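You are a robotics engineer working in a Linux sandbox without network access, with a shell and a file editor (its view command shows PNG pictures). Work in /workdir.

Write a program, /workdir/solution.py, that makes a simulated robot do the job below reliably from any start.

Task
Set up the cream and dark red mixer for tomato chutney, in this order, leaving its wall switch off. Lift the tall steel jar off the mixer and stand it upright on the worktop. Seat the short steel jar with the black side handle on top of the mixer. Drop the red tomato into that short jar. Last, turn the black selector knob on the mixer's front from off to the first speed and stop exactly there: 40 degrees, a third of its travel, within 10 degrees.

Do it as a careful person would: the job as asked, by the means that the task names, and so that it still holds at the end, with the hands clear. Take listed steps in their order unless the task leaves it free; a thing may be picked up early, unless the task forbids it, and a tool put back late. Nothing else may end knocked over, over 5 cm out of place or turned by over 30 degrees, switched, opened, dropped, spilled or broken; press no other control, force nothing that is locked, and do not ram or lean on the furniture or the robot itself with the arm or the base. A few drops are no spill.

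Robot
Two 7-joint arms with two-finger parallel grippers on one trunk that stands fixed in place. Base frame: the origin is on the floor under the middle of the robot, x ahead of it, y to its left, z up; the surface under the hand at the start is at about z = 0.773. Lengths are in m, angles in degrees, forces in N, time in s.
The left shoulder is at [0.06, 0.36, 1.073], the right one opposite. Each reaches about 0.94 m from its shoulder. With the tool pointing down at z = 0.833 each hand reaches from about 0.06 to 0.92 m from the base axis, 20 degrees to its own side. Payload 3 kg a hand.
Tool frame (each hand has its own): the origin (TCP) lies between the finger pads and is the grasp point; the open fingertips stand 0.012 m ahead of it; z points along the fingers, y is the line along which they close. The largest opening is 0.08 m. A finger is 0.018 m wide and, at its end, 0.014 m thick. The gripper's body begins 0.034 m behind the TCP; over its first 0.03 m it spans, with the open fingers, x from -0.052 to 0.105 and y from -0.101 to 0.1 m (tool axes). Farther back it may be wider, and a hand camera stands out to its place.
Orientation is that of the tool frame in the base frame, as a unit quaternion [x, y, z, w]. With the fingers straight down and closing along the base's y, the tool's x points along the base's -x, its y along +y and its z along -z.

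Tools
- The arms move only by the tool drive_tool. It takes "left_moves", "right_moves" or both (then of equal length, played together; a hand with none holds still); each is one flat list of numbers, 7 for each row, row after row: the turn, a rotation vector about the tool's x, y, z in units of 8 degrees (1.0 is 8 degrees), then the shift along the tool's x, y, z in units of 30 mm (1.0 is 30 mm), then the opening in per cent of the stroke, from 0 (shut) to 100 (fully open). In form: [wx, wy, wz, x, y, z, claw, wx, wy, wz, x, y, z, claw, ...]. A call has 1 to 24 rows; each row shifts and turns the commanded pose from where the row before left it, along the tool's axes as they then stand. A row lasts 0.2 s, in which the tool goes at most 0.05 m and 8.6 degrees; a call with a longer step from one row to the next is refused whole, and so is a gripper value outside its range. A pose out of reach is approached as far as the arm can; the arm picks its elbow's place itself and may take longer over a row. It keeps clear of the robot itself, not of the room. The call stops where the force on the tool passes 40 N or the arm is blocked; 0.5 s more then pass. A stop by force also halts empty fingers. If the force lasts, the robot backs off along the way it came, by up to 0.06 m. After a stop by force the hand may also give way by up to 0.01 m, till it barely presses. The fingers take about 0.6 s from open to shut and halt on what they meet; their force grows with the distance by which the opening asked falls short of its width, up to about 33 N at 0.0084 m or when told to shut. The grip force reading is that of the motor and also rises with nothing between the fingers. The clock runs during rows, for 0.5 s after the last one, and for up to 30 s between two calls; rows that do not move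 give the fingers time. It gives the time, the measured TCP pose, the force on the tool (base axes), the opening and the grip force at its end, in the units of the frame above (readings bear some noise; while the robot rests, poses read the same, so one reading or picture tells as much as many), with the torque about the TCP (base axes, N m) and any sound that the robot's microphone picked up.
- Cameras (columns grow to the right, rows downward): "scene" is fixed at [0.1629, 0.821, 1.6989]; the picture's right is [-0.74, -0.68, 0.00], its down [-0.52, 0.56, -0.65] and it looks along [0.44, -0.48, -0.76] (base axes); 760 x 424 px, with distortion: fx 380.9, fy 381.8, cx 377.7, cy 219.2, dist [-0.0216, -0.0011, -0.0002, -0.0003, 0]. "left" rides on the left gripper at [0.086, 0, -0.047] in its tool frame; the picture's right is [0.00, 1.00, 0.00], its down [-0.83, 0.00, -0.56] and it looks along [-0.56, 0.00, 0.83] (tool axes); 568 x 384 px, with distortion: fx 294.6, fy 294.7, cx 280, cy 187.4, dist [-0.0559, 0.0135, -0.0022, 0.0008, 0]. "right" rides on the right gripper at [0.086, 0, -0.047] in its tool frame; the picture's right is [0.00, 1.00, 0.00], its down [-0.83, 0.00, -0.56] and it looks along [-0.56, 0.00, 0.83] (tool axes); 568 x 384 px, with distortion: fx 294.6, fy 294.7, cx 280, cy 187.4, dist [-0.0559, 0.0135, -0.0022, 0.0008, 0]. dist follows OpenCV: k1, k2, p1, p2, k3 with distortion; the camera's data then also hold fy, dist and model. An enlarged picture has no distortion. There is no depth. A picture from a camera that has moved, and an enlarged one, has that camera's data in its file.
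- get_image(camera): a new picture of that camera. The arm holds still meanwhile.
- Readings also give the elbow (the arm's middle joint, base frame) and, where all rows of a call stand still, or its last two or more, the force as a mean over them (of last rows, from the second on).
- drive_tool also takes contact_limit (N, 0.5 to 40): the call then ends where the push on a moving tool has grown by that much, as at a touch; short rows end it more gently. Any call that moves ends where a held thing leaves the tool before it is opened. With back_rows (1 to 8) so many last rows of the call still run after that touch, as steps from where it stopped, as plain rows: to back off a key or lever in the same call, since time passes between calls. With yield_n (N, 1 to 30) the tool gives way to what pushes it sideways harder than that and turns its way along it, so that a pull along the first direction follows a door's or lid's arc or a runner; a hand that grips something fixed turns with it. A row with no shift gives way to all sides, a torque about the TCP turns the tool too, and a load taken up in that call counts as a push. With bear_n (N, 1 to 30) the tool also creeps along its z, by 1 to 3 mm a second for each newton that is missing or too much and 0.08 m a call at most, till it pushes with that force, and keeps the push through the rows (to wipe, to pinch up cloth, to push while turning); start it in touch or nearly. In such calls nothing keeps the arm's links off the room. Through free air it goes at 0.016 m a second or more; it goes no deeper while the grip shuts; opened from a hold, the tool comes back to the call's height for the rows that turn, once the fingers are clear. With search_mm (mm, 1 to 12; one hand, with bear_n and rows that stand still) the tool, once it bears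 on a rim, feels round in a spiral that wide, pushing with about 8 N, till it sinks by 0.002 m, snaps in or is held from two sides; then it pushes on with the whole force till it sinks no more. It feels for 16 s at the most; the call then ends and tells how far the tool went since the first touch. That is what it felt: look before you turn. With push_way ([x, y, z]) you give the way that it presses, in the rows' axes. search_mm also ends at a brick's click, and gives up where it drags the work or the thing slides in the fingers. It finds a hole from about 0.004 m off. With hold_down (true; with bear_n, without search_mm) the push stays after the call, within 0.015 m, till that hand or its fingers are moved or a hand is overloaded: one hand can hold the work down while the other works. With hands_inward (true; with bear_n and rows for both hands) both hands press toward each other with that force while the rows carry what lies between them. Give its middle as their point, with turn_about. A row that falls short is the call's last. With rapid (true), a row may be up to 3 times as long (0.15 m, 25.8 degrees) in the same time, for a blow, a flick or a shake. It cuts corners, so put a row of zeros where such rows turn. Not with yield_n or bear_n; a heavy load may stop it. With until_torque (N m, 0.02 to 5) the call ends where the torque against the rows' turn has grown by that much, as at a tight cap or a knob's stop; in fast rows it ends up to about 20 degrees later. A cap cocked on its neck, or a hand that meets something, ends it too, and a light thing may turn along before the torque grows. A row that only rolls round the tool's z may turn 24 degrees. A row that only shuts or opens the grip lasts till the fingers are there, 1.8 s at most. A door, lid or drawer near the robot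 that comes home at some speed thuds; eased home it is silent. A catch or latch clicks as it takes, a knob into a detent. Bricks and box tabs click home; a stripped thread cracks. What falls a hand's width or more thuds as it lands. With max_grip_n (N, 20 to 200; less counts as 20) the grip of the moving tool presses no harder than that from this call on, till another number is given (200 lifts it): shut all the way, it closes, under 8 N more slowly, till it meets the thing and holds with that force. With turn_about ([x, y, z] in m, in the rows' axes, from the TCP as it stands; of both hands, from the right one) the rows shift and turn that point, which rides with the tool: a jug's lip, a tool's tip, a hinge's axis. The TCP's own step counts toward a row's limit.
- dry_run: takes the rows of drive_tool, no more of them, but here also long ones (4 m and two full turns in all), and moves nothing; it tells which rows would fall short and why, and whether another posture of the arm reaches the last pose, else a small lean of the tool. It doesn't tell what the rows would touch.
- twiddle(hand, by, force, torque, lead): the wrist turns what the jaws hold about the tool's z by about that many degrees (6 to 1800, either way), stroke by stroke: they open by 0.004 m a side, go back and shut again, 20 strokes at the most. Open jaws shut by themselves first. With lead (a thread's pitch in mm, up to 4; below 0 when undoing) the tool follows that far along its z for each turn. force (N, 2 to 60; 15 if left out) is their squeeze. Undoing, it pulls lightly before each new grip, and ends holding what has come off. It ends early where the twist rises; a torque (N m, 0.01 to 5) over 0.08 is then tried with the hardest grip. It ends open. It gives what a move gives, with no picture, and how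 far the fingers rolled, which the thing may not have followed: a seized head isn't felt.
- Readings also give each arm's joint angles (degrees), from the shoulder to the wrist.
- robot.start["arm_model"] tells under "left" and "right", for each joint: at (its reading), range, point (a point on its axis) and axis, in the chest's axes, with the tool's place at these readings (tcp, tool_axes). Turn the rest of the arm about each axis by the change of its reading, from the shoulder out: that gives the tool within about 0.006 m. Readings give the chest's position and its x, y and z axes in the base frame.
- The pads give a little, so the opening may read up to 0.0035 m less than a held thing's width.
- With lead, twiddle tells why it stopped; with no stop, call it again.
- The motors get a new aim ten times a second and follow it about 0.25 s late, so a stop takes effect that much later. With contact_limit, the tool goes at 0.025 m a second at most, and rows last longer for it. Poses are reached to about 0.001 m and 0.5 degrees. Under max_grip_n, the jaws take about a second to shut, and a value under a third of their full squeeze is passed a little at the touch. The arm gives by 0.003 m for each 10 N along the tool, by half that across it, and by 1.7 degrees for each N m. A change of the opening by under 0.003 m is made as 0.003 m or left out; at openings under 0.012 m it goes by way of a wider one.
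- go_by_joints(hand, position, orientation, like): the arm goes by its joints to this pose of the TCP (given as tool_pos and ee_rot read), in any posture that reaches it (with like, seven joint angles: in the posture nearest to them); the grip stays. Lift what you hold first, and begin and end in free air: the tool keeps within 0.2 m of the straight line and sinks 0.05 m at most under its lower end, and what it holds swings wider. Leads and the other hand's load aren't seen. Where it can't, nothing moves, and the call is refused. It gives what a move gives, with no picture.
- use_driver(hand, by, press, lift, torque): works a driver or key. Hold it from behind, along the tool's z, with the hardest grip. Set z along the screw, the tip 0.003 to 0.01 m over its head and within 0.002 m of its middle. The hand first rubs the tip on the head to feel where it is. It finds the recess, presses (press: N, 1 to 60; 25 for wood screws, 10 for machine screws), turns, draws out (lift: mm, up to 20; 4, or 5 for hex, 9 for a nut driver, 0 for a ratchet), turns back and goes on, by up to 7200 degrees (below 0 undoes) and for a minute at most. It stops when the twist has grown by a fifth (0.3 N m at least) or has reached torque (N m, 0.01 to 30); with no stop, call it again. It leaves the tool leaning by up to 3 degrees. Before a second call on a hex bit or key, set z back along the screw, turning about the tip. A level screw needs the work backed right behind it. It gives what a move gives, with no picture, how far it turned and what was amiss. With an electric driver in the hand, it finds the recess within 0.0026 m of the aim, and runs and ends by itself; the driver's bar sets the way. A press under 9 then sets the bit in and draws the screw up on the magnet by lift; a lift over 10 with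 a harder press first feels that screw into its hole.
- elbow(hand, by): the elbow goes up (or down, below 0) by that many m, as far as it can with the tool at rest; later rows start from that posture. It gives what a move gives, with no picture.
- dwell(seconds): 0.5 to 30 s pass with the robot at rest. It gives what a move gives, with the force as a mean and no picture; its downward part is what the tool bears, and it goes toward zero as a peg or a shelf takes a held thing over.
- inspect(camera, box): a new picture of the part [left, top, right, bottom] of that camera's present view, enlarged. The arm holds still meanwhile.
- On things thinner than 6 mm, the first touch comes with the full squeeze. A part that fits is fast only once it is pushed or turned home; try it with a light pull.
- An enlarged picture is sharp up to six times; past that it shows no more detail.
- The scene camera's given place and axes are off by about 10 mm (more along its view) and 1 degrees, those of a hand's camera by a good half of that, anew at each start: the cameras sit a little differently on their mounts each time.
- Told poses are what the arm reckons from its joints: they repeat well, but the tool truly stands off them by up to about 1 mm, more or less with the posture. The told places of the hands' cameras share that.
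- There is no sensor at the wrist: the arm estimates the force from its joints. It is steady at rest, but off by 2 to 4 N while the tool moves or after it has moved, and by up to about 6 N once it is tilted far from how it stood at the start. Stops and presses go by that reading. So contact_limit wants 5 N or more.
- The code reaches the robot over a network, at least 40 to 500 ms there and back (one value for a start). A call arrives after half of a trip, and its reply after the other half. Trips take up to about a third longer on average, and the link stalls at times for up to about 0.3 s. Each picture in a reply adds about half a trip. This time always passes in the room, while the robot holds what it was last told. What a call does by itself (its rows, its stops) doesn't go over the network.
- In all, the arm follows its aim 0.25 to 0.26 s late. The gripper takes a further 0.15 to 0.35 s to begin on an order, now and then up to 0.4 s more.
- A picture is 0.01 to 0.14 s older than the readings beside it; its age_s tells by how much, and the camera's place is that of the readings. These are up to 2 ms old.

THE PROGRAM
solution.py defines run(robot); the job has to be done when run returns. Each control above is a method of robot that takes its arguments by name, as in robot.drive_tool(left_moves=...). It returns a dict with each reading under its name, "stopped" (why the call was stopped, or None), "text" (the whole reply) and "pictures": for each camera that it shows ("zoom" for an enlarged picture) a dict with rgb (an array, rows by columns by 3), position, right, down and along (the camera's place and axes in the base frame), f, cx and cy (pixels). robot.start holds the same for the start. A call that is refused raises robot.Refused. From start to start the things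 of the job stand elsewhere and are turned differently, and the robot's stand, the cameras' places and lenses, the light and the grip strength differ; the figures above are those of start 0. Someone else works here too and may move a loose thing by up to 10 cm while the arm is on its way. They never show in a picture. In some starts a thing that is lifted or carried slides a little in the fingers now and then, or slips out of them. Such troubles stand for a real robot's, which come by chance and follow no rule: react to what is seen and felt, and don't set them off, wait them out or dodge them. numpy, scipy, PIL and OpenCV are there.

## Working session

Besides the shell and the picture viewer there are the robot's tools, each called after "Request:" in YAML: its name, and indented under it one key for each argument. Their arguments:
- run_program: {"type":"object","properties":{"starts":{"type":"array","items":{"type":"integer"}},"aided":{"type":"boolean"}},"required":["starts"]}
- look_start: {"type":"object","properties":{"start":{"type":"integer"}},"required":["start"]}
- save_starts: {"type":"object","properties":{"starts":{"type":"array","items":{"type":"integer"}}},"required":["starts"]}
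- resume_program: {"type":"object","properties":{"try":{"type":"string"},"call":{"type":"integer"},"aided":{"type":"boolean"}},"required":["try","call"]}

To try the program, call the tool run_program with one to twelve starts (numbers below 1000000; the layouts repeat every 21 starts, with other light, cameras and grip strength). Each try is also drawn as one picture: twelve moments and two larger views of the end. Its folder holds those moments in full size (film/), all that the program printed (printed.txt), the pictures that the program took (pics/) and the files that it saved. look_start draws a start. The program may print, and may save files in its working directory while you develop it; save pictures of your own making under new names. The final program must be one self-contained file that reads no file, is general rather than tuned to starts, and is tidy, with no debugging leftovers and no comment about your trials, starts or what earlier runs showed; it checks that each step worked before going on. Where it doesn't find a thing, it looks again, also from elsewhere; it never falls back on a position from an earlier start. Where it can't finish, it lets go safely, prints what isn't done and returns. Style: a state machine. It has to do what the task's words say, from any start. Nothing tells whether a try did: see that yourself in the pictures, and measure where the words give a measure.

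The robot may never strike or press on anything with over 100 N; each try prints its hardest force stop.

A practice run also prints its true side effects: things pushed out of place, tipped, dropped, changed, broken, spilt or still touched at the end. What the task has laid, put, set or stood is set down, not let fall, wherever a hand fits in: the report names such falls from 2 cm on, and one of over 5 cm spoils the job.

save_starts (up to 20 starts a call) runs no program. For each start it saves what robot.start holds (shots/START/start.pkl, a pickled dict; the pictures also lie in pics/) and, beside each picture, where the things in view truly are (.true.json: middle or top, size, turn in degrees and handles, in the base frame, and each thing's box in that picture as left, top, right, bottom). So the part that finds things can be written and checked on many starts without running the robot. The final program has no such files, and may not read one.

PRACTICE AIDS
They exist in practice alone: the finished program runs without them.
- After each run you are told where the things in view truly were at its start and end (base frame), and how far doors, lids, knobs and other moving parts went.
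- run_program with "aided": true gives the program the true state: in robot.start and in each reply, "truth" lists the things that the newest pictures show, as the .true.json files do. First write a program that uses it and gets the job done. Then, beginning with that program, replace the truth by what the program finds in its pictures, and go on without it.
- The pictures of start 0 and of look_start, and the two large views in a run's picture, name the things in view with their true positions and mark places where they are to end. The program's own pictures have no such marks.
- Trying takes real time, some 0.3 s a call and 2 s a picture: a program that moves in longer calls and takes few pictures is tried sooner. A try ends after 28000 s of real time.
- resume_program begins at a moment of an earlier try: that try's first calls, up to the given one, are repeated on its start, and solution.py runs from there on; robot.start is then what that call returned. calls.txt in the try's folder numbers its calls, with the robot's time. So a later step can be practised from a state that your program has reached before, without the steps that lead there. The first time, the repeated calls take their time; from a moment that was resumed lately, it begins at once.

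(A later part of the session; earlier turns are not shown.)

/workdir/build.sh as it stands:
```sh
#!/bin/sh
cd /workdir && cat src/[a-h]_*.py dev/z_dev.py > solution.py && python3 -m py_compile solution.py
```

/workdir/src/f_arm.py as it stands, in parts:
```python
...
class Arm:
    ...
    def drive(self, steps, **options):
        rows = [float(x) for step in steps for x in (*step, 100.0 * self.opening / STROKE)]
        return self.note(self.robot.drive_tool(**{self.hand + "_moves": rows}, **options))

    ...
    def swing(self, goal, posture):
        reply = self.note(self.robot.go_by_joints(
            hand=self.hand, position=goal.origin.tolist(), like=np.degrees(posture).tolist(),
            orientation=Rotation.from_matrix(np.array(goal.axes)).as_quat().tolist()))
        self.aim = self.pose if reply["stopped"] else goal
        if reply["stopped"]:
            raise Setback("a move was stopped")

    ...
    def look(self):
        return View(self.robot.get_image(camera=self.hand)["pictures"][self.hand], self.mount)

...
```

View /tmp/tom2.png

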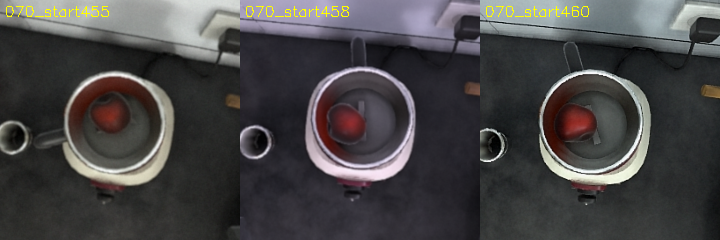

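Request:
run_program:
  starts: [441,442,443,444,445,446,447,448,449,450,451]

```text
start 441: the program ran to its end; ended at 323 s after 155 calls; force stops 0; side effects: none; picture: runs/071_start441/film.png
truly, at the start (base frame, m): tall mixer jar middle [0.861, -0.07, 1.018], turned 7.0 degrees; main worktop top [0.545, 0.698, 0.773], turned 7.0 degrees; small mixer jar middle [0.64, -0.106, 0.826], turned 91.0 degrees; mixer jar seat top [0.837, -0.073, 0.933], turned 7.0 degrees; ripe tomato middle [0.448, 0.106, 0.791], turned -83.0 degrees; mixer speed knob middle [0.726, -0.086, 0.841], turned to 0.0 degrees (shut 0.0, open 120.0); puri press lid middle [0.6, 0.375, 0.897], turned to 110.0 degrees (shut 0.0, open 110.0); tall mixer jar lid middle [0.837, -0.073, 1.125], turned 7.0 degrees; pressure cooker lid middle [0.622, -0.447, 1.069], turned 157.0 degrees; brass mortar middle [0.58, 0.229, 0.816], turned 7.0 degrees; brass pestle middle [0.692, 0.212, 0.861], turned 7.0 degrees; pressure cooker middle [0.633, -0.452, 0.97], turned 157.0 degrees; peeled chikoo middle [0.688, 0.349, 0.796], turned 4.0 degrees; small mixer jar lid middle [0.381, 0.377, 0.794], turned 7.0 degrees; small steel bowl middle [0.696, 0.355, 0.788], turned 94.0 degrees
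truly, at the end (base frame, m): tall mixer jar middle [0.359, 0.205, 0.858], turned 34.0 degrees; main worktop top [0.545, 0.698, 0.773], turned 7.0 degrees; small mixer jar middle [0.818, -0.057, 0.986], turned 137.0 degrees; mixer jar seat top [0.837, -0.073, 0.933], turned 7.0 degrees; ripe tomato middle [0.854, -0.065, 0.986], turned -100.0 degrees; mixer speed knob middle [0.726, -0.086, 0.841], turned to 40.4 degrees (shut 0.0, open 120.0); mixer grinder middle [0.837, -0.073, 0.864], turned -83.0 degrees; peppercorn cup middle [0.767, 0.1, 0.811], turned 12.0 degrees; mixer grinder plug middle [1.01, -0.193, 0.948], turned -83.0 degrees; pressure cooker lid middle [0.622, -0.447, 1.069], turned 157.0 degrees; brass pestle middle [0.692, 0.212, 0.861], turned 7.0 degrees; mixer wall switch middle [1.013, -0.273, 0.952], turned to -11.0 degrees (shut -11.0, open 11.0); pressure cooker middle [0.633, -0.452, 0.97], turned 157.0 degrees; mixer grinder cord middle [0.986, -0.152, 0.809]; brass mortar middle [0.58, 0.229, 0.816], turned 7.0 degrees
truly, parts that move: mixer speed knob turns from 0 (shut) to 120 (open) degrees: 0 at the start, 0 to 40.4 on the way, 40.4 at the end; puri press lid turns from 0 (shut) to 110 (open) degrees: 110 at the start, 110 to 110 on the way, 110 at the end; mixer wall switch turns from -11 (shut) to 11 (open) degrees: -11 at the start, -11 to -11 on the way, -11 at the end; coconut scraper crank turns from 0 (shut) to 360 (open) degrees: -0.4 at the start, -0.4 to -0.4 on the way, -0.4 at the end; mixer coupler turns from 0 (shut) to 360 (open) degrees: -0 at the start, -0 to -0 on the way, -0 at the end; top ladle drawer slides from 0 (shut) to 430 (open) mm: 31.4 at the start, 31.4 to 31.4 on the way, 31.4 at the end; large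 burner knob turns from 0 (shut) to 160 (open) degrees: 0 at the start, 0 to 0 on the way, 0 at the end

start 442: the program ran to its end; ended at 383 s after 189 calls; force stops 0; side effects: none; picture: runs/071_start442/film.png
truly, at the start (base frame, m): tall mixer jar middle [0.841, -0.077, 1.015], turned -3.0 degrees; main worktop top [0.663, 0.735, 0.77], turned -3.0 degrees; small mixer jar middle [0.481, 0.034, 0.822], turned 24.0 degrees; mixer jar seat top [0.817, -0.075, 0.929], turned -3.0 degrees; ripe tomato middle [0.407, -0.101, 0.788], turned 14.0 degrees; mixer speed knob middle [0.705, -0.069, 0.837], turned to 0.0 degrees (shut 0.0, open 120.0); tall mixer jar lid middle [0.817, -0.075, 1.121], turned -3.0 degrees; pressure cooker lid middle [0.541, -0.407, 1.065], turned 147.0 degrees; puri press lid middle [0.661, 0.407, 0.893], turned to 110.0 degrees (shut 0.0, open 110.0); pressure cooker middle [0.551, -0.413, 0.967], turned 147.0 degrees; brass mortar middle [0.616, 0.267, 0.812], turned -3.0 degrees; mixer grinder middle [0.817, -0.075, 0.86], turned -93.0 degrees; mixer grinder plug middle [0.967, -0.224, 0.944], turned -93.0 degrees; small mixer jar lid middle [0.446, 0.447, 0.79], turned -3.0 degrees; mixer wall switch middle [0.956, -0.304, 0.949], turned to -11.0 degrees (shut -11.0, open 11.0); brass pestle middle [0.724, 0.23, 0.857], turned -3.0 degrees
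truly, at the end (base frame, m): tall mixer jar middle [0.411, 0.282, 0.855], turned 38.0 degrees; main worktop top [0.663, 0.735, 0.77], turned -3.0 degrees; small mixer jar middle [0.832, -0.057, 0.982], turned 53.0 degrees; mixer jar seat top [0.817, -0.075, 0.929], turned -3.0 degrees; ripe tomato middle [0.832, -0.093, 0.983], turned -136.0 degrees; mixer speed knob middle [0.705, -0.069, 0.837], turned to 40.5 degrees (shut 0.0, open 120.0); mixer grinder middle [0.817, -0.075, 0.86], turned -93.0 degrees; peppercorn cup middle [0.778, 0.107, 0.807], turned 2.0 degrees; mixer grinder plug middle [0.967, -0.224, 0.944], turned -93.0 degrees; pressure cooker lid middle [0.541, -0.407, 1.065], turned 147.0 degrees; brass pestle middle [0.724, 0.23, 0.857], turned -3.0 degrees; mixer wall switch middle [0.956, -0.304, 0.949], turned to -11.0 degrees (shut -11.0, open 11.0); pressure cooker middle [0.551, -0.413, 0.967], turned 147.0 degrees; mixer grinder cord middle [0.95, -0.179, 0.805]; brass mortar middle [0.616, 0.267, 0.812], turned -3.0 degrees
truly, parts that move: mixer speed knob turns from 0 (shut) to 120 (open) degrees: 0 at the start, 0 to 40.5 on the way, 40.5 at the end; puri press lid turns from 0 (shut) to 110 (open) degrees: 110 at the start, 110 to 110 on the way, 110 at the end; mixer wall switch turns from -11 (shut) to 11 (open) degrees: -11 at the start, -11 to -11 on the way, -11 at the end; coconut scraper crank turns from 0 (shut) to 360 (open) degrees: -0.4 at the start, -0.4 to -0.4 on the way, -0.4 at the end; mixer coupler turns from 0 (shut) to 360 (open) degrees: 0 at the start, 0 to 0 on the way, 0 at the end; large burner knob turns from 0 (shut) to 160 (open) degrees: 0 at the start, 0 to 0 on the way, 0 at the end
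Setback in drop_tomato: a move was stopped

start 443: the program ran to its end; ended at 518 s after 224 calls; force stops 0; side effects: none; picture: runs/071_start443/film.png
truly, at the start (base frame, m): tall mixer jar middle [0.797, -0.192, 1.029], turned -4.0 degrees; main worktop top [0.635, 0.623, 0.784], turned -4.0 degrees; small mixer jar middle [0.416, 0.118, 0.837], turned -129.0 degrees; ripe tomato middle [0.482, -0.121, 0.802], turned -58.0 degrees; mixer speed knob middle [0.661, -0.181, 0.852], turned to 0.0 degrees (shut 0.0, open 120.0); tall mixer jar lid middle [0.772, -0.19, 1.136], turned -4.0 degrees; puri press lid middle [0.627, 0.296, 0.908], turned to 110.0 degrees (shut 0.0, open 110.0); pressure cooker lid middle [0.489, -0.515, 1.08], turned 146.0 degrees; kadhi ladle middle [0.929, 0.239, 1.259], turned -94.0 degrees; flour sieve middle [0.937, 0.356, 1.314], turned -94.0 degrees; pressure cooker middle [0.499, -0.522, 0.981], turned 146.0 degrees; bhaji masher middle [0.945, 0.473, 1.267], turned -94.0 degrees; puri press lever middle [0.653, 0.596, 0.96], turned to 120.0 degrees (shut 0.0, open 120.0); brass pestle middle [0.686, 0.118, 0.872], turned -4.0 degrees; coconut scraper crank middle [0.888, 0.181, 0.924], turned to -0.4 degrees (shut 0.0, open 360.0); brass mortar middle [0.579, 0.156, 0.827], turned -4.0 degrees
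truly, at the end (base frame, m): tall mixer jar middle [0.429, 0.178, 0.869], turned 67.0 degrees; main worktop top [0.635, 0.623, 0.784], turned -4.0 degrees; small mixer jar middle [0.756, -0.208, 0.997], turned -130.0 degrees; ripe tomato middle [0.785, -0.174, 1.007], turned -112.0 degrees; mixer speed knob middle [0.661, -0.181, 0.852], turned to 40.2 degrees (shut 0.0, open 120.0); mixer grinder middle [0.772, -0.19, 0.875], turned -94.0 degrees; peppercorn cup middle [0.737, -0.007, 0.822], turned 1.0 degrees; mixer grinder plug middle [0.919, -0.342, 0.959], turned -94.0 degrees; brass pestle middle [0.686, 0.118, 0.872], turned -4.0 degrees; mixer wall switch middle [0.907, -0.421, 0.963], turned to -11.0 degrees (shut -11.0, open 11.0); mixer grinder cord middle [0.904, -0.297, 0.82]; brass mortar middle [0.579, 0.156, 0.827], turned -4.0 degrees
truly, parts that move: mixer speed knob turns from 0 (shut) to 120 (open) degrees: 0 at the start, 0 to 40.2 on the way, 40.2 at the end; puri press lid turns from 0 (shut) to 110 (open) degrees: 110 at the start, 110 to 110 on the way, 110 at the end; puri press lever turns from 0 (shut) to 120 (open) degrees: 120 at the start, 120 to 120 on the way, 120 at the end; coconut scraper crank turns from 0 (shut) to 360 (open) degrees: -0.4 at the start, -0.4 to -0.4 on the way, -0.4 at the end; mixer wall switch turns from -11 (shut) to 11 (open) degrees: -11 at the start, -11 to -11 on the way, -11 at the end; top ladle drawer slides from 0 (shut) to 430 (open) mm: 0 at the start, 0 to 0 on the way, 0 at the end; mixer coupler turns from 0 (shut) to 360 (open) degrees: -0 at the start, -0 to -0 on the way, -0 at the end; middle ladle drawer slides from 0 (shut) to 430 (open) mm: 0 at the start, 0 to 0 on the way, 0 at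 the end
Setback in take_tomato: a move was stopped

start 444: the program ran to its end; ended at 343 s after 156 calls; force stops 0; side effects: none; picture: runs/071_start444/film.png
truly, at the start (base frame, m): tall mixer jar middle [0.859, -0.198, 1.024], turned -2.0 degrees; main worktop top [0.656, 0.607, 0.779], turned -2.0 degrees; small mixer jar middle [0.478, -0.027, 0.832], turned 152.0 degrees; mixer jar seat top [0.835, -0.198, 0.939], turned -2.0 degrees; ripe tomato middle [0.369, -0.272, 0.797], turned 106.0 degrees; mixer speed knob middle [0.723, -0.195, 0.847], turned to 0.0 degrees (shut 0.0, open 120.0); tall mixer jar lid middle [0.835, -0.198, 1.131], turned -2.0 degrees; pressure cooker lid middle [0.569, -0.537, 1.075], turned 148.0 degrees; pressure cooker middle [0.579, -0.543, 0.976], turned 148.0 degrees; kadhi ladle middle [0.97, 0.239, 1.254], turned -92.0 degrees; puri press lid middle [0.665, 0.28, 0.903], turned to 110.0 degrees (shut 0.0, open 110.0); flour sieve middle [0.972, 0.356, 1.309], turned -92.0 degrees; mixer grinder middle [0.835, -0.198, 0.87], turned -92.0 degrees; mixer grinder plug middle [0.989, -0.342, 0.954], turned -92.0 degrees; mixer wall switch middle [0.981, -0.422, 0.959], turned to -11.0 degrees (shut -11.0, open 11.0); bhaji masher middle [0.973, 0.473, 1.262], turned -92.0 degrees
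truly, at the end (base frame, m): tall mixer jar middle [0.436, 0.146, 0.864], turned 41.0 degrees; main worktop top [0.656, 0.607, 0.779], turned -2.0 degrees; small mixer jar middle [0.811, -0.191, 0.992], turned 162.0 degrees; mixer jar seat top [0.834, -0.198, 0.939], turned -1.0 degrees; mixer speed knob middle [0.723, -0.195, 0.847], turned to 40.4 degrees (shut 0.0, open 120.0); mixer grinder middle [0.834, -0.198, 0.87], turned -91.0 degrees; peppercorn cup middle [0.79, -0.016, 0.817], turned 4.0 degrees; mixer grinder plug middle [0.989, -0.342, 0.954], turned -92.0 degrees; pressure cooker lid middle [0.569, -0.537, 1.075], turned 148.0 degrees; brass pestle middle [0.733, 0.105, 0.867], turned -2.0 degrees; pressure cooker middle [0.579, -0.543, 0.976], turned 148.0 degrees; mixer wall switch middle [0.981, -0.422, 0.959], turned to -11.0 degrees (shut -11.0, open 11.0); mixer grinder cord middle [0.971, -0.298, 0.815]; tall mixer jar lid middle [0.418, 0.13, 0.971], turned 41.0 degrees; brass mortar middle [0.624, 0.138, 0.822], turned -2.0 degrees
truly, parts that move: mixer speed knob turns from 0 (shut) to 120 (open) degrees: 0 at the start, 0 to 40.4 on the way, 40.4 at the end; puri press lid turns from 0 (shut) to 110 (open) degrees: 110 at the start, 110 to 110 on the way, 110 at the end; mixer wall switch turns from -11 (shut) to 11 (open) degrees: -11 at the start, -11 to -11 on the way, -11 at the end; coconut scraper crank turns from 0 (shut) to 360 (open) degrees: -0.4 at the start, -0.4 to -0.4 on the way, -0.4 at the end; mixer coupler turns from 0 (shut) to 360 (open) degrees: -0 at the start, -0 to -0 on the way, -0 at the end; top ladle drawer slides from 0 (shut) to 430 (open) mm: 0 at the start, 0 to 0 on the way, 0 at the end; large burner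 knob turns from 0 (shut) to 160 (open) degrees: 0 at the start, 0 to 0 on the way, 0 at the end; middle ladle drawer slides from 0 (shut) to 430 (open) mm: 71.8 at the start, 71.8 to 71.8 on the way, 71.8 at the end

start 445: the program ran to its end; ended at 362 s after 156 calls; force stops 0; side effects: none; picture: runs/071_start445/film.png
truly, at the start (base frame, m): tall mixer jar middle [0.91, -0.352, 1.018], turned 0.0 degrees; main worktop top [0.683, 0.447, 0.773], turned 0.0 degrees; small mixer jar middle [0.472, -0.108, 0.826], turned 104.0 degrees; mixer jar seat top [0.885, -0.352, 0.933], turned 0.0 degrees; ripe tomato middle [0.464, -0.418, 0.791], turned -169.0 degrees; mixer speed knob middle [0.774, -0.353, 0.841], turned to 0.0 degrees (shut 0.0, open 120.0); tall mixer jar lid middle [0.885, -0.352, 1.125], turned 0.0 degrees; pressure cooker lid middle [0.63, -0.7, 1.069], turned 150.0 degrees; puri press lid middle [0.701, 0.12, 0.897], turned to 110.0 degrees (shut 0.0, open 110.0)
truly, at the end (base frame, m): tall mixer jar middle [0.642, -0.169, 0.858], turned 18.0 degrees; main worktop top [0.683, 0.447, 0.773], turned 0.0 degrees; small mixer jar middle [0.872, -0.334, 0.986], turned 124.0 degrees; mixer jar seat top [0.885, -0.352, 0.933], turned 0.0 degrees; ripe tomato middle [0.901, -0.347, 0.986], turned -153.0 degrees; mixer speed knob middle [0.774, -0.353, 0.841], turned to 40.1 degrees (shut 0.0, open 120.0); tall mixer jar lid middle [0.619, -0.176, 0.965], turned 18.0 degrees; mixer grinder middle [0.885, -0.352, 0.864], turned -90.0 degrees; mixer grinder plug middle [1.044, -0.492, 0.948], turned -90.0 degrees; pressure cooker lid middle [0.63, -0.7, 1.069], turned 150.0 degrees; peppercorn cup middle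 [0.836, -0.173, 0.811], turned 6.0 degrees; pressure cooker middle [0.64, -0.706, 0.97], turned 150.0 degrees; mixer wall switch middle [1.038, -0.572, 0.953], turned to -11.0 degrees (shut -11.0, open 11.0); mixer grinder cord middle [1.025, -0.448, 0.809]; brass pestle middle [0.774, -0.053, 0.861], turned 0.0 degrees
truly, parts that move: mixer speed knob turns from 0 (shut) to 120 (open) degrees: 0 at the start, 0 to 40.1 on the way, 40.1 at the end; puri press lid turns from 0 (shut) to 110 (open) degrees: 110 at the start, 110 to 110 on the way, 110 at the end; mixer wall switch turns from -11 (shut) to 11 (open) degrees: -11 at the start, -11 to -11 on the way, -11 at the end; coconut scraper crank turns from 0 (shut) to 360 (open) degrees: -0.4 at the start, -0.4 to -0.4 on the way, -0.4 at the end; mixer coupler turns from 0 (shut) to 360 (open) degrees: 0 at the start, 0 to 0 on the way, 0 at the end; top ladle drawer slides from 0 (shut) to 430 (open) mm: 51 at the start, 51 to 51 on the way, 51 at the end; middle ladle drawer slides from 0 (shut) to 430 (open) mm: 75.9 at the start, 75.9 to 75.9 on the way, 75.9 at the end

start 446: the program ran to its end; ended at 365 s after 155 calls; force stops 0; side effects: none; picture: runs/071_start446/film.png
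truly, at the start (base frame, m): tall mixer jar middle [0.846, -0.383, 1.014], turned -5.0 degrees; main worktop top [0.686, 0.433, 0.769], turned -5.0 degrees; small mixer jar middle [0.55, -0.26, 0.822], turned 53.0 degrees; mixer jar seat top [0.822, -0.381, 0.929], turned -5.0 degrees; ripe tomato middle [0.368, -0.182, 0.787], turned 158.0 degrees; mixer speed knob middle [0.711, -0.372, 0.837], turned to 0.0 degrees (shut 0.0, open 120.0); puri press lid middle [0.677, 0.105, 0.893], turned to 110.0 degrees (shut 0.0, open 110.0); kadhi ladle middle [0.979, 0.048, 1.244], turned -95.0 degrees; brass mortar middle [0.629, -0.034, 0.812], turned -5.0 degrees; brass pestle middle [0.736, -0.073, 0.856], turned -5.0 degrees; flour sieve middle [0.988, 0.165, 1.299], turned -95.0 degrees
truly, at the end (base frame, m): tall mixer jar middle [0.475, -0.457, 0.854], turned -17.0 degrees; main worktop top [0.686, 0.433, 0.769], turned -5.0 degrees; small mixer jar middle [0.82, -0.355, 0.982], turned 94.0 degrees; mixer jar seat top [0.822, -0.381, 0.929], turned -5.0 degrees; ripe tomato middle [0.84, -0.365, 0.989], turned 153.0 degrees; mixer speed knob middle [0.711, -0.372, 0.837], turned to 40.8 degrees (shut 0.0, open 120.0); mixer grinder middle [0.822, -0.381, 0.86], turned -95.0 degrees; tall mixer jar lid middle [0.452, -0.45, 0.96], turned -17.0 degrees; mixer grinder plug middle [0.969, -0.533, 0.944], turned -95.0 degrees; peppercorn cup middle [0.787, -0.197, 0.807], turned 1.0 degrees; pressure cooker lid middle [0.539, -0.706, 1.064], turned 145.0 degrees; mixer wall switch middle [0.956, -0.612, 0.948], turned to -11.0 degrees (shut -11.0, open 11.0); pressure cooker middle [0.549, -0.713, 0.966], turned 145.0 degrees; brass pestle middle [0.736, -0.073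, 0.856], turned -5.0 degrees; mixer grinder cord middle [0.953, -0.488, 0.805]
truly, parts that move: mixer speed knob turns from 0 (shut) to 120 (open) degrees: 0 at the start, 0 to 40.8 on the way, 40.8 at the end; puri press lid turns from 0 (shut) to 110 (open) degrees: 110 at the start, 110 to 110 on the way, 110 at the end; mixer wall switch turns from -11 (shut) to 11 (open) degrees: -11 at the start, -11 to -11 on the way, -11 at the end; coconut scraper crank turns from 0 (shut) to 360 (open) degrees: -0.4 at the start, -0.4 to -0.4 on the way, -0.4 at the end; mixer coupler turns from 0 (shut) to 360 (open) degrees: -0 at the start, -0 to -0 on the way, -0 at the end; top ladle drawer slides from 0 (shut) to 430 (open) mm: 0 at the start, 0 to 0 on the way, 0 at the end; middle ladle drawer slides from 0 (shut) to 430 (open) mm: 73.1 at the start, 73.1 to 73.1 on the way, 73.1 at the end

start 447: the program ran to its end; ended at 527 s after 220 calls; force stops 0; side effects: ripe tomato broken; picture: runs/071_start447/film.png
truly, at the start (base frame, m): tall mixer jar middle [0.86, -0.05, 1.026], turned 4.0 degrees; main worktop top [0.577, 0.732, 0.781], turned 4.0 degrees; small mixer jar middle [0.55, -0.13, 0.833], turned 154.0 degrees; mixer jar seat top [0.836, -0.052, 0.941], turned 4.0 degrees; ripe tomato middle [0.342, 0.166, 0.799], turned 113.0 degrees; mixer speed knob middle [0.725, -0.06, 0.849], turned to 0.0 degrees (shut 0.0, open 120.0); tall mixer jar lid middle [0.836, -0.052, 1.132], turned 4.0 degrees; puri press lid middle [0.619, 0.406, 0.904], turned to 110.0 degrees (shut 0.0, open 110.0); pressure cooker lid middle [0.606, -0.416, 1.076], turned 154.0 degrees; kadhi ladle middle [0.926, 0.396, 1.255], turned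 -86.0 degrees; flour sieve middle [0.916, 0.513, 1.311], turned -86.0 degrees; pressure cooker middle [0.616, -0.421, 0.978], turned 154.0 degrees; brass pestle middle [0.704, 0.24, 0.868], turned 4.0 degrees; bhaji masher middle [0.906, 0.63, 1.263], turned -86.0 degrees; brass mortar middle [0.592, 0.261, 0.824], turned 4.0 degrees; puri press lever middle [0.599, 0.708, 0.957], turned to 120.0 degrees (shut 0.0, open 120.0)
truly, at the end (base frame, m): tall mixer jar middle [0.522, 0.108, 0.866], turned 13.0 degrees; main worktop top [0.577, 0.732, 0.781], turned 4.0 degrees; small mixer jar middle [0.837, -0.075, 0.993], turned -92.0 degrees; mixer jar seat top [0.836, -0.051, 0.941], turned 4.0 degrees; ripe tomato middle [0.858, -0.048, 0.995], turned -5.0 degrees; mixer speed knob middle [0.725, -0.06, 0.849], turned to 40.1 degrees (shut 0.0, open 120.0); mixer grinder middle [0.836, -0.051, 0.872], turned -86.0 degrees; tall mixer jar lid middle [0.498, 0.102, 0.972], turned 13.0 degrees; mixer grinder plug middle [1.004, -0.179, 0.956], turned -86.0 degrees; peppercorn cup middle [0.774, 0.124, 0.818], turned 10.0 degrees; pressure cooker lid middle [0.606, -0.416, 1.076], turned 154.0 degrees; mixer wall switch middle [1.004, -0.26, 0.96], turned to -11.0 degrees (shut -11.0, open 11.0); pressure cooker middle [0.616, -0.421, 0.978], turned 154.0 degrees; brass pestle middle [0.704, 0.24, 0.868], turned 4.0 degrees; mixer grinder cord middle [0.982, -0.137, 0.817]
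truly, parts that move: mixer speed knob turns from 0 (shut) to 120 (open) degrees: 0 at the start, 0 to 40.1 on the way, 40.1 at the end; puri press lid turns from 0 (shut) to 110 (open) degrees: 110 at the start, 110 to 110 on the way, 110 at the end; puri press lever turns from 0 (shut) to 120 (open) degrees: 120 at the start, 120 to 120 on the way, 120 at the end; mixer wall switch turns from -11 (shut) to 11 (open) degrees: -11 at the start, -11 to -11 on the way, -11 at the end; coconut scraper crank turns from 0 (shut) to 360 (open) degrees: -0.4 at the start, -0.4 to -0.4 on the way, -0.4 at the end; mixer coupler turns from 0 (shut) to 360 (open) degrees: 0 at the start, 0 to 0 on the way, 0 at the end; large burner knob turns from 0 (shut) to 160 (open) degrees: 0 at the start, 0 to 0 on the way, 0 at the end
Setback in take_short_jar: a move was stopped
Setback in take_tomato: a move was stopped

start 448: the program ran to its end; ended at 357 s after 264 calls; force stops 0; side effects: wet jar tipped; wet jar was dropped, not set down; picture: runs/071_start448/film.png
truly, at the start (base frame, m): tall mixer jar middle [0.928, -0.369, 1.018], turned -5.0 degrees; main worktop top [0.772, 0.447, 0.773], turned -5.0 degrees; small mixer jar middle [0.52, -0.357, 0.825], turned -159.0 degrees; mixer jar seat top [0.903, -0.367, 0.933], turned -5.0 degrees; ripe tomato middle [0.478, -0.119, 0.791], turned -144.0 degrees; mixer speed knob middle [0.792, -0.357, 0.841], turned to 0.0 degrees (shut 0.0, open 120.0); pressure cooker lid middle [0.618, -0.69, 1.068], turned 145.0 degrees
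truly, at the end (base frame, m): tall mixer jar middle [0.742, -0.15, 0.839], turned 69.0 degrees; main worktop top [0.772, 0.447, 0.773], turned -5.0 degrees; small mixer jar middle [0.52, -0.357, 0.825], turned -159.0 degrees; mixer jar seat top [0.904, -0.367, 0.933], turned -5.0 degrees; ripe tomato middle [0.478, -0.119, 0.791], turned -144.0 degrees; mixer speed knob middle [0.792, -0.357, 0.841], turned to 0.0 degrees (shut 0.0, open 120.0); tall mixer jar lid middle [0.634, -0.138, 0.845], turned 69.0 degrees
truly, parts that move: mixer speed knob turns from 0 (shut) to 120 (open) degrees: 0 at the start, 0 to 0 on the way, 0 at the end; mixer wall switch turns from -11 (shut) to 11 (open) degrees: -11 at the start, -11 to -11 on the way, -11 at the end; coconut scraper crank turns from 0 (shut) to 360 (open) degrees: -0.4 at the start, -0.4 to -0.4 on the way, -0.4 at the end; mixer coupler turns from 0 (shut) to 360 (open) degrees: -0 at the start, -0 to -0 on the way, -0 at the end
Setback in stand_tall_jar: a move was stopped
Setback in choose_step: nothing was found to stand the tall jar on the worktop
Setback in choose_step: nothing was found to stand the tall jar on the worktop
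Setback in choose_step: nothing was found to stand the tall jar on the worktop
Setback in choose_step: nothing was found to stand the tall jar on the worktop
Setback in choose_step: nothing was found to stand the tall jar on the worktop
Setback in choose_step: nothing was found to stand the tall jar on the worktop
Setback in choose_step: nothing was found to stand the tall jar on the worktop
Setback in choose_step: nothing was found to stand the tall jar on the worktop
Setback in choose_step: nothing was found to stand the tall jar on the worktop
Setback in choose_step: nothing was found to stand the tall jar on the worktop
Setback in choose_step: nothing was found to stand the tall jar on the worktop
Setback in choose_step: nothing was found to stand the tall jar on the worktop
Setback in choose_step: nothing was found to stand the tall jar on the worktop
Not done: stand the tall jar on the worktop
Not done: seat the short jar on the mixer
Not done: drop the tomato into the short jar
Not done: turn the knob to the first speed

start 449: the program ran to its end; ended at 318 s after 156 calls; force stops 0; side effects: none; picture: runs/071_start449/film.png
truly, at the start (base frame, m): tall mixer jar middle [0.816, -0.235, 1.016], turned -3.0 degrees; main worktop top [0.64, 0.577, 0.771], turned -3.0 degrees; small mixer jar middle [0.395, -0.007, 0.823], turned -157.0 degrees; mixer jar seat top [0.792, -0.234, 0.931], turned -3.0 degrees; ripe tomato middle [0.27, -0.257, 0.789], turned -155.0 degrees; mixer speed knob middle [0.68, -0.227, 0.839], turned to 0.0 degrees (shut 0.0, open 120.0); tall mixer jar lid middle [0.792, -0.234, 1.122], turned -3.0 degrees; pressure cooker lid middle [0.515, -0.564, 1.066], turned 147.0 degrees; puri press lid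 middle [0.638, 0.249, 0.895], turned to 110.0 degrees (shut 0.0, open 110.0); pressure cooker middle [0.525, -0.571, 0.968], turned 147.0 degrees; kadhi ladle middle [0.941, 0.198, 1.245], turned -93.0 degrees; flour sieve middle [0.947, 0.315, 1.301], turned -93.0 degrees; mixer grinder middle [0.792, -0.234, 0.862], turned -93.0 degrees; brass pestle middle [0.7, 0.072, 0.858], turned -3.0 degrees; brass mortar middle [0.592, 0.109, 0.814], turned -3.0 degrees
truly, at the end (base frame, m): tall mixer jar middle [0.349, 0.132, 0.856], turned 47.0 degrees; main worktop top [0.64, 0.577, 0.771], turned -3.0 degrees; small mixer jar middle [0.776, -0.216, 0.983], turned 129.0 degrees; mixer speed knob middle [0.68, -0.227, 0.839], turned to 39.8 degrees (shut 0.0, open 120.0); mixer grinder middle [0.792, -0.234, 0.862], turned -93.0 degrees; peppercorn cup middle [0.753, -0.051, 0.809], turned 2.0 degrees; mixer grinder plug middle [0.941, -0.383, 0.946], turned -93.0 degrees; pressure cooker lid middle [0.515, -0.564, 1.066], turned 147.0 degrees; brass pestle middle [0.7, 0.072, 0.858], turned -3.0 degrees; mixer wall switch middle [0.93, -0.463, 0.95], turned to -11.0 degrees (shut -11.0, open 11.0); pressure cooker middle [0.525, -0.571, 0.968], turned 147.0 degrees; mixer grinder cord middle [0.925, -0.338, 0.807]; brass mortar middle [0.592, 0.109, 0.814], turned -3.0 degrees
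truly, parts that move: mixer speed knob turns from 0 (shut) to 120 (open) degrees: 0 at the start, 0 to 39.8 on the way, 39.8 at the end; puri press lid turns from 0 (shut) to 110 (open) degrees: 110 at the start, 110 to 110 on the way, 110 at the end; mixer wall switch turns from -11 (shut) to 11 (open) degrees: -11 at the start, -11 to -11 on the way, -11 at the end; coconut scraper crank turns from 0 (shut) to 360 (open) degrees: -0.4 at the start, -0.4 to -0.4 on the way, -0.4 at the end; mixer coupler turns from 0 (shut) to 360 (open) degrees: -0 at the start, -0 to -0 on the way, -0 at the end; top ladle drawer slides from 0 (shut) to 430 (open) mm: 0 at the start, 0 to 0 on the way, 0 at the end; large burner knob turns from 0 (shut) to 160 (open) degrees: 0 at the start, 0 to 0 on the way, 0 at the end; middle ladle drawer slides from 0 (shut) to 430 (open) mm: 81.9 at the start, 81.9 to 81.9 on the way, 81.9 at the end

start 450: the program ran to its end; ended at 321 s after 156 calls; force stops 0; side effects: none; picture: runs/071_start450/film.png
truly, at the start (base frame, m): tall mixer jar middle [0.86, 0.08, 1.029], turned 5.0 degrees; main worktop top [0.563, 0.856, 0.783], turned 5.0 degrees; small mixer jar middle [0.581, 0.22, 0.836], turned 135.0 degrees; ripe tomato middle [0.398, 0.306, 0.801], turned 40.0 degrees; mixer speed knob middle [0.725, 0.067, 0.851], turned to 0.0 degrees (shut 0.0, open 120.0); tall mixer jar lid middle [0.836, 0.078, 1.135], turned 5.0 degrees; pressure cooker lid middle [0.612, -0.291, 1.079], turned 155.0 degrees; pressure cooker middle [0.623, -0.296, 0.981], turned 155.0 degrees; puri press lid middle [0.61, 0.532, 0.907], turned to 110.0 degrees (shut 0.0, open 110.0); mixer grinder middle [0.836,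 0.078, 0.874], turned -85.0 degrees; mixer grinder plug middle [1.006, -0.047, 0.958], turned -85.0 degrees; brass mortar middle [0.586, 0.386, 0.826], turned 5.0 degrees; mixer wall switch middle [1.007, -0.128, 0.963], turned to -11.0 degrees (shut -11.0, open 11.0)
truly, at the end (base frame, m): tall mixer jar middle [0.429, -0.102, 0.869], turned 3.0 degrees; main worktop top [0.563, 0.856, 0.783], turned 5.0 degrees; small mixer jar middle [0.842, 0.101, 0.996], turned 71.0 degrees; mixer speed knob middle [0.725, 0.067, 0.851], turned to 39.5 degrees (shut 0.0, open 120.0); mixer grinder middle [0.836, 0.078, 0.874], turned -85.0 degrees; tall mixer jar lid middle [0.405, -0.104, 0.975], turned 3.0 degrees; mixer grinder plug middle [1.006, -0.047, 0.958], turned -85.0 degrees; pressure cooker lid middle [0.612, -0.291, 1.079], turned 155.0 degrees; peppercorn cup middle [0.77, 0.252, 0.821], turned 11.0 degrees; pressure cooker middle [0.623, -0.296, 0.981], turned 155.0 degrees; mixer wall switch middle [1.007, -0.128, 0.963], turned to -11.0 degrees (shut -11.0, open 11.0); mixer grinder cord middle [0.983, -0.005, 0.819]; brass pestle middle [0.699, 0.366, 0.871], turned 5.0 degrees
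truly, parts that move: mixer speed knob turns from 0 (shut) to 120 (open) degrees: 0 at the start, 0 to 39.5 on the way, 39.5 at the end; puri press lid turns from 0 (shut) to 110 (open) degrees: 110 at the start, 110 to 110 on the way, 110 at the end; mixer wall switch turns from -11 (shut) to 11 (open) degrees: -11 at the start, -11 to -11 on the way, -11 at the end; coconut scraper crank turns from 0 (shut) to 360 (open) degrees: -0.4 at the start, -0.4 to -0.4 on the way, -0.4 at the end; top ladle drawer slides from 0 (shut) to 430 (open) mm: 0 at the start, 0 to 0 on the way, 0 at the end; mixer coupler turns from 0 (shut) to 360 (open) degrees: -0 at the start, -0 to -0 on the way, -0 at the end

start 451: the program ran to its end; ended at 348 s after 156 calls; force stops 0; side effects: none; picture: runs/071_start451/film.png
truly, at the start (base frame, m): tall mixer jar middle [0.812, -0.318, 1.013], turned -3.0 degrees; main worktop top [0.635, 0.494, 0.768], turned -3.0 degrees; small mixer jar middle [0.358, -0.208, 0.82], turned -91.0 degrees; mixer jar seat top [0.788, -0.317, 0.928], turned -3.0 degrees; ripe tomato middle [0.492, -0.09, 0.786], turned 86.0 degrees; mixer speed knob middle [0.677, -0.31, 0.836], turned to 0.0 degrees (shut 0.0, open 120.0); puri press lid middle [0.633, 0.166, 0.892], turned to 110.0 degrees (shut 0.0, open 110.0); kadhi ladle middle [0.937, 0.115, 1.242], turned -93.0 degrees; tall mixer jar lid middle [0.788, -0.317, 1.119], turned -3.0 degrees; brass pestle middle [0.696, -0.011, 0.855], turned -3.0 degrees; pressure cooker lid middle [0.511, -0.648, 1.063], turned 147.0 degrees; brass mortar middle [0.588, 0.026, 0.811], turned -3.0 degrees; flour sieve middle [0.943, 0.232, 1.298], turned -93.0 degrees
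truly, at the end (base frame, m): tall mixer jar middle [0.361, 0.044, 0.853], turned 46.0 degrees; main worktop top [0.635, 0.494, 0.768], turned -3.0 degrees; small mixer jar middle [0.805, -0.333, 0.98], turned -40.0 degrees; mixer jar seat top [0.788, -0.317, 0.928], turned -3.0 degrees; ripe tomato middle [0.784, -0.337, 0.982], turned 156.0 degrees; mixer speed knob middle [0.676, -0.311, 0.836], turned to 40.3 degrees (shut 0.0, open 120.0); mixer grinder middle [0.788, -0.317, 0.859], turned -93.0 degrees; peppercorn cup middle [0.749, -0.134, 0.806], turned 2.0 degrees; mixer grinder plug middle [0.937, -0.466, 0.943], turned -93.0 degrees; pressure cooker lid middle [0.511, -0.648, 1.063], turned 147.0 degrees; mixer wall switch middle [0.927, -0.545, 0.947], turned to -11.0 degrees (shut -11.0, open 11.0); brass pestle middle [0.696, -0.011, 0.855], turned -3.0 degrees; pressure cooker middle [0.521, -0.654, 0.965], turned 147.0 degrees; mixer grinder cord middle [0.921, -0.421, 0.804]; brass mortar middle [0.588, 0.026, 0.811], turned -3.0 degrees
truly, parts that move: mixer speed knob turns from 0 (shut) to 120 (open) degrees: 0 at the start, 0 to 40.3 on the way, 40.3 at the end; puri press lid turns from 0 (shut) to 110 (open) degrees: 110 at the start, 110 to 110 on the way, 110 at the end; mixer wall switch turns from -11 (shut) to 11 (open) degrees: -11 at the start, -11 to -11 on the way, -11 at the end; coconut scraper crank turns from 0 (shut) to 360 (open) degrees: -0.4 at the start, -0.4 to -0.4 on the way, -0.4 at the end; mixer coupler turns from 0 (shut) to 360 (open) degrees: -0 at the start, -0 to -0 on the way, -0 at the end
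```

```bash
cd /workdir && ./build.sh; sed -n '/^TOMATO_RADIUS\|^TOMATO_MIDDLE/p' src/d_things.py; awk '/^def red/,/^def read_knob/' src/d_things.py | head -70; sed -n 1,30p src/d_things.py
```

```text
TOMATO_RADIUS = 0.0265
TOMATO_MIDDLE = 0.0185
def red_balls(view, worktop):
    """For each round red patch of a tomato's size: its middle, and points on its outline."""
    mask = ndimage.binary_opening(ndimage.binary_fill_holes(tomato_red(view)), iterations=2)
    for contour in cv2.findContours(mask.astype(np.uint8), cv2.RETR_EXTERNAL, cv2.CHAIN_APPROX_NONE)[0]:
        rays = view.rays(cv2.convexHull(contour).astype(float))
        axis = unit(np.linalg.lstsq(rays, np.ones(len(rays)), rcond=None)[0])
        distance = (worktop + TOMATO_MIDDLE - view.at[2]) / min(axis[2], -1e-3)
        radii = distance * norm(np.cross(rays, axis)) / TOMATO_RADIUS
        if len(radii) >= 8 and abs(radii.mean() - 1.0) < 0.2 and radii.std() < 0.12:
            yield view.at + distance * axis, view.at + distance * rays


def find_tomato(views, worktop):
    """The middle of the red ball on which most views agree; None if no two do."""
    found = np.reshape([middle for view in views for middle, _ in red_balls(view, worktop)], (-1, 3))
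    together = norm(found[:, None] - found) < 0.008
    if not len(found) or together.sum(1).max() < 2:
        return None
    return found[together[together.sum(1).argmax()]].mean(0)


def tomato_in_jar(view, foot):
    x, y = span(0.036, 0.002)[:, None], span(0.036, 0.002)
    red = view.lay_out((view.red > 0.25 * view.rgb[..., 0] + 6.0).astype(np.float32), foot + vectors(x, y, 0.06))
    trace("red share", np.nan_to_num(red)[np.hypot(x, y) < 0.036].mean())
    return np.nan_to_num(red)[np.hypot(x, y) < 0.036].mean() > 0.08


def read_knob(view, mixer):


# ---------------------------------------------------------------- jars, tomato and knob
# A jar's pose has the origin at its foot and the x axis towards its handle.

SHORT_RIM, TALL_RIM = Ring(0.055, 0.105), Ring(0.0675, 0.169)
RIM_OUTSIDE = Ring(0.055, 0.102), SHORT_RIM
RIM_INSIDE = Ring(0.0515, 0.105), Ring(0.0515, 0.104)
BLACK_FOOT = Ring(0.052, 0.0), Ring(0.0525, 0.03)
JAR_FLOOR = Ring(0.045, 0.029)
WALL_RADIUS = 0.05
LID_DOME = 0.189
TOMATO_RADIUS = 0.0265
TOMATO_MIDDLE = 0.0185


def find_ring(views, ring, around, reach, step=0.0015, least=0.45):
    """The foot of the upright thing near `around` that shows this pale ring; None if there is none."""
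    offsets = vectors(span(reach[0] + ring.radius, step)[:, None], span(reach[1] + ring.radius, step), 0.0)
    grid = around.place(offsets) + ring.height * UP
    spokes = vectors(span(ring.radius + 0.004, step)[:, None], span(ring.radius + 0.004, step), 0.0)
    edge = np.exp(-0.5 * ((norm(spokes) - ring.radius - 0.0005) / 0.001) ** 2)
    band = np.abs(norm(spokes) - ring.radius + 0.005) < 0.003
    scores = []
    for view in views:
        pale = blur(np.log(view.rgb.min(2) + 15.0), max(0.5 * step * view.scale(grid.mean((0, 1))), 0.5))
        slope = np.stack(np.gradient(blur(view.lay_out(pale, grid), 0.0015 / step), step), -1)
        slope = np.nan_to_num(slope / (norm(slope)[..., None] + 20.0))
        outward = sum(cv2.filter2D(slope[..., k], -1, edge * unit(spokes)[..., k] / edge.sum()) for k in (0, 1))
        tint = np.nan_to_num(view.lay_out(np.ptp(view.rgb, axis=2) / (view.rgb.max(2) + 20.0), grid))
```

Request:
run_program:
  starts: [447]
  aided: true

```text
start 447: the program ran to its end; ended at 436 s after 180 calls; force stops 0; side effects: none; picture: runs/072_start447/film.png
truly, at the start (base frame, m): tall mixer jar middle [0.86, -0.05, 1.026], turned 4.0 degrees; main worktop top [0.577, 0.732, 0.781], turned 4.0 degrees; small mixer jar middle [0.55, -0.13, 0.833], turned 154.0 degrees; mixer jar seat top [0.836, -0.052, 0.941], turned 4.0 degrees; ripe tomato middle [0.342, 0.166, 0.799], turned 113.0 degrees; mixer speed knob middle [0.725, -0.06, 0.849], turned to 0.0 degrees (shut 0.0, open 120.0); tall mixer jar lid middle [0.836, -0.052, 1.132], turned 4.0 degrees; puri press lid middle [0.619, 0.406, 0.904], turned to 110.0 degrees (shut 0.0, open 110.0); pressure cooker lid middle [0.606, -0.416, 1.076], turned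 154.0 degrees; kadhi ladle middle [0.926, 0.396, 1.255], turned -86.0 degrees; flour sieve middle [0.916, 0.513, 1.311], turned -86.0 degrees; pressure cooker middle [0.616, -0.421, 0.978], turned 154.0 degrees; brass pestle middle [0.704, 0.24, 0.868], turned 4.0 degrees; bhaji masher middle [0.906, 0.63, 1.263], turned -86.0 degrees; brass mortar middle [0.592, 0.261, 0.824], turned 4.0 degrees; puri press lever middle [0.599, 0.708, 0.957], turned to 120.0 degrees (shut 0.0, open 120.0)
truly, at the end (base frame, m): tall mixer jar middle [0.544, 0.111, 0.866], turned 16.0 degrees; main worktop top [0.577, 0.732, 0.781], turned 4.0 degrees; small mixer jar middle [0.812, -0.056, 0.993], turned -171.0 degrees; mixer jar seat top [0.836, -0.052, 0.941], turned 4.0 degrees; mixer speed knob middle [0.725, -0.06, 0.849], turned to 40.4 degrees (shut 0.0, open 120.0); tall mixer jar lid middle [0.52, 0.104, 0.972], turned 16.0 degrees; mixer grinder middle [0.836, -0.052, 0.872], turned -86.0 degrees; peppercorn cup middle [0.774, 0.124, 0.818], turned 10.0 degrees; mixer grinder plug middle [1.004, -0.179, 0.956], turned -86.0 degrees; pressure cooker lid middle [0.606, -0.416, 1.076], turned 154.0 degrees; pressure cooker middle [0.616, -0.421, 0.978], turned 154.0 degrees; mixer wall switch middle [1.004, -0.26, 0.96], turned to -11.0 degrees (shut -11.0, open 11.0); brass pestle middle [0.704, 0.24, 0.868], turned 4.0 degrees; mixer grinder cord middle [0.982, -0.137, 0.817]; brass mortar middle [0.592, 0.261, 0.824], turned 4.0 degrees
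truly, parts that move: mixer speed knob turns from 0 (shut) to 120 (open) degrees: 0 at the start, 0 to 40.4 on the way, 40.4 at the end; puri press lid turns from 0 (shut) to 110 (open) degrees: 110 at the start, 110 to 110 on the way, 110 at the end; puri press lever turns from 0 (shut) to 120 (open) degrees: 120 at the start, 120 to 120 on the way, 120 at the end; mixer wall switch turns from -11 (shut) to 11 (open) degrees: -11 at the start, -11 to -11 on the way, -11 at the end; coconut scraper crank turns from 0 (shut) to 360 (open) degrees: -0.4 at the start, -0.4 to -0.4 on the way, -0.4 at the end; mixer coupler turns from 0 (shut) to 360 (open) degrees: -0 at the start, -0 to -0 on the way, -0 at the end; large burner knob turns from 0 (shut) to 160 (open) degrees: 0 at the start, 0 to 0 on the way, 0 at the end
Setback in take_tall_jar: a move was stopped
```

```bash
cd /workdir && sed -n 130,200p runs/071_start447/calls.txt | sed 's/drive_tool/d/; s/go_by_joints/J/; s/get_image/P/; s/ s / /' | tr '\n' ';'; echo; ls runs/071_start447/pics | grep png | tail -42 | tr '\n' ' '; echo; grep -h "^squeeze" runs/0[5-7]*/log.txt | awk '{printf "%.1f/%.1f/%.0f ", $2*1000,$3*1000,$4}'
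```

```text
130 296.3 P;131 298.0 J;132 298.4 P;133 300.2 J;134 300.6 P;135 310.8 J;136 312.5 d;137 317.9 d;138 323.2 d;139 328.4 d;140 328.8 P;141 333.2 d;142 333.6 P;143 338.1 d;144 339.8 d;145 342.0 d;146 344.0 d;147 344.8 d;148 346.7 d;149 349.1 d;150 352.8 d;151 354.5 d;152 359.1 J;153 359.4 P;154 361.6 J;155 362.0 P;156 366.3 J;157 366.7 P;158 368.4 J;159 368.8 P;160 370.5 J;161 370.9 P;162 373.6 J;163 374.0 P;164 376.4 J;165 376.8 P;166 378.7 J;167 379.1 P;168 389.8 J;169 391.2 d;170 396.5 d;171 401.8 d;172 407.2 d;173 407.6 P;174 412.1 d;175 412.4 P;176 416.7 d;177 418.5 d;178 421.0 d;179 422.7 d;180 424.6 d;181 428.5 d;182 432.2 d;183 435.9 d;184 441.1 d;185 442.9 d;186 445.1 d;187 446.6 d;188 448.5 d;189 453.4 J;190 453.8 P;191 456.0 J;192 456.4 P;193 461.0 J;194 461.4 P;195 463.9 J;196 464.4 P;197 466.9 J;198 467.3 P;199 469.9 J;200 470.3 P;
103_right.png 105_right.png 108_right.png 110_right.png 112_right.png 119_right.png 121_right.png 129_right.png 132_right.png 138_right.png 145_right.png 147_right.png 150_right.png 152_right.png 154_right.png 156_right.png 158_right.png 160_right.png 168_right.png 170_right.png 182_right.png 184_right.png 187_right.png 189_right.png 191_right.png 193_right.png 195_right.png 197_right.png 204_right.png 207_right.png 223_right.png 225_right.png 228_right.png 230_right.png 232_right.png 234_right.png 236_right.png 238_right.png 245_right.png 246_zoom.png 253_right.png 254_zoom.png 
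48.9/50.7/8 46.9/49.0/7 47.0/49.0/8 47.9/49.2/6 49.0/49.6/2 43.6/43.5/0 36.6/39.4/18 47.3/46.9/0 40.4/42.8/16 49.3/49.4/5 45.3/47.3/14 46.1/48.3/12 49.3/44.8/22 47.2/45.6/33 46.1/47.1/4 41.7/44.5/18 49.8/52.2/10 46.5/48.3/11 48.4/50.0/9 48.5/49.9/6 45.5/48.6/12 48.6/50.2/9 46.2/48.4/8 44.1/46.5/15 44.8/47.3/14 47.1/48.9/7 43.8/47.3/17 44.7/47.3/14 44.1/48.0/15 44.9/47.7/12 46.0/48.8/9 43.8/45.5/14 46.7/49.9/15 47.2/50.1/14 44.8/47.1/10 43.8/45.5/12 45.6/48.0/15 43.6/46.3/16 45.2/47.3/12 46.3/49.7/11 43.9/46.4/12 42.8/45.7/20 45.5/47.3/11 44.8/47.7/13 44.8/48.1/16 46.8/49.8/11 43.3/46.4/14 44.5/48.0/12 46.6/47.7/8 45.5/47.9/10 46.8/49.4/13 43.9/46.4/15 43.2/46.6/17 44.7/47.5/15 45.8/49.0/21 46.1/49.0/18 44.9/47.0/14 
```

```bash
cd /workdir && for f in $(grep -l max_grip_n runs/*/solution.py); do d=$(dirname $f); echo "$d: $(grep -h max_grip_n $f | head -2 | cut -c1-140 | tr '\n' '|')"; done | awk -F: '{k=substr($1,1,8); if(!(k in s)){s[k]=1; print}}'
cat > solution.py <<'E'
def run(robot):
    r = robot.start
    print({k: r[k] for k in ("right_width", "right_grip_force", "right_tool_pos", "right_ee_rot", "right_force")})
    print([t for t in robot.get_image(camera="right")["truth"] if "tomato" in t["name"]])
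E
```

```text
runs/009_start4:     b.go(h,(t+0.004*Z,None),step=0.02); b.pic(h); b.jaw(h,0,5,max_grip_n=20)|
runs/011_start0:     b.go(h,(t+0.08*Z,None),(t+0.004*Z,None),step=0.02); b.jaw(h,0,1,max_grip_n=20);  b.jaw(h,0,3)|
runs/012_start0:     b.go(h,(t+0.08*Z,None),(t+0.004*Z,None),step=0.02); b.jaw(h,0,1,max_grip_n=20);  b.jaw(h,0,3)|
runs/013_start0:     b.go(h,(t+0.08*Z,None),(t+0.009*Z,None),step=0.02); b.jaw(h,0,1,max_grip_n=20);  b.jaw(h,0,3)|
runs/015_start0:         r=b.note(robot.drive_tool(right_moves=rows,max_grip_n=20)); print('ask %.4f'%w,r['time'],r['right_width'],r['right_grip_force'])|
runs/029_start4:     for w in (.034,.033,.032,.031,.030,.029,.028,.026): seq(w,max_grip_n=20)|    seq(.035,.0319,.0288,.0257,.0288,.0319,max_grip_n=20)|
runs/035_start17:     for b in (52,51,50,49,48,47,46): out(trial(72,b,1,True,1,max_grip_n=20))|
runs/043_start12:     rows((0,0,80)); r=rows((0,0,0),(0,0,0),max_grip_n=20); out('cap shut',f(r),*[f(robot.dwell(seconds=1)) for _ in range(3)])|    rows((0,0,80),max_grip_n=200); r=rows((0,0,0),(0,0,0)); out('full shut',f(r),*[f(robot.dwell(seconds=1)) for _ in range(3)])|
runs/044_start9:     rows((0,0,80)); r=rows((0,0,0),(0,0,0),max_grip_n=20); out('cap shut',f(r),*[f(robot.dwell(seconds=1)) for _ in range(3)])|    rows((0,0,80),max_grip_n=200); r=rows((0,0,0),(0,0,0)); out('full shut',f(r),*[f(robot.dwell(seconds=1)) for _ in range(3)])|
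```

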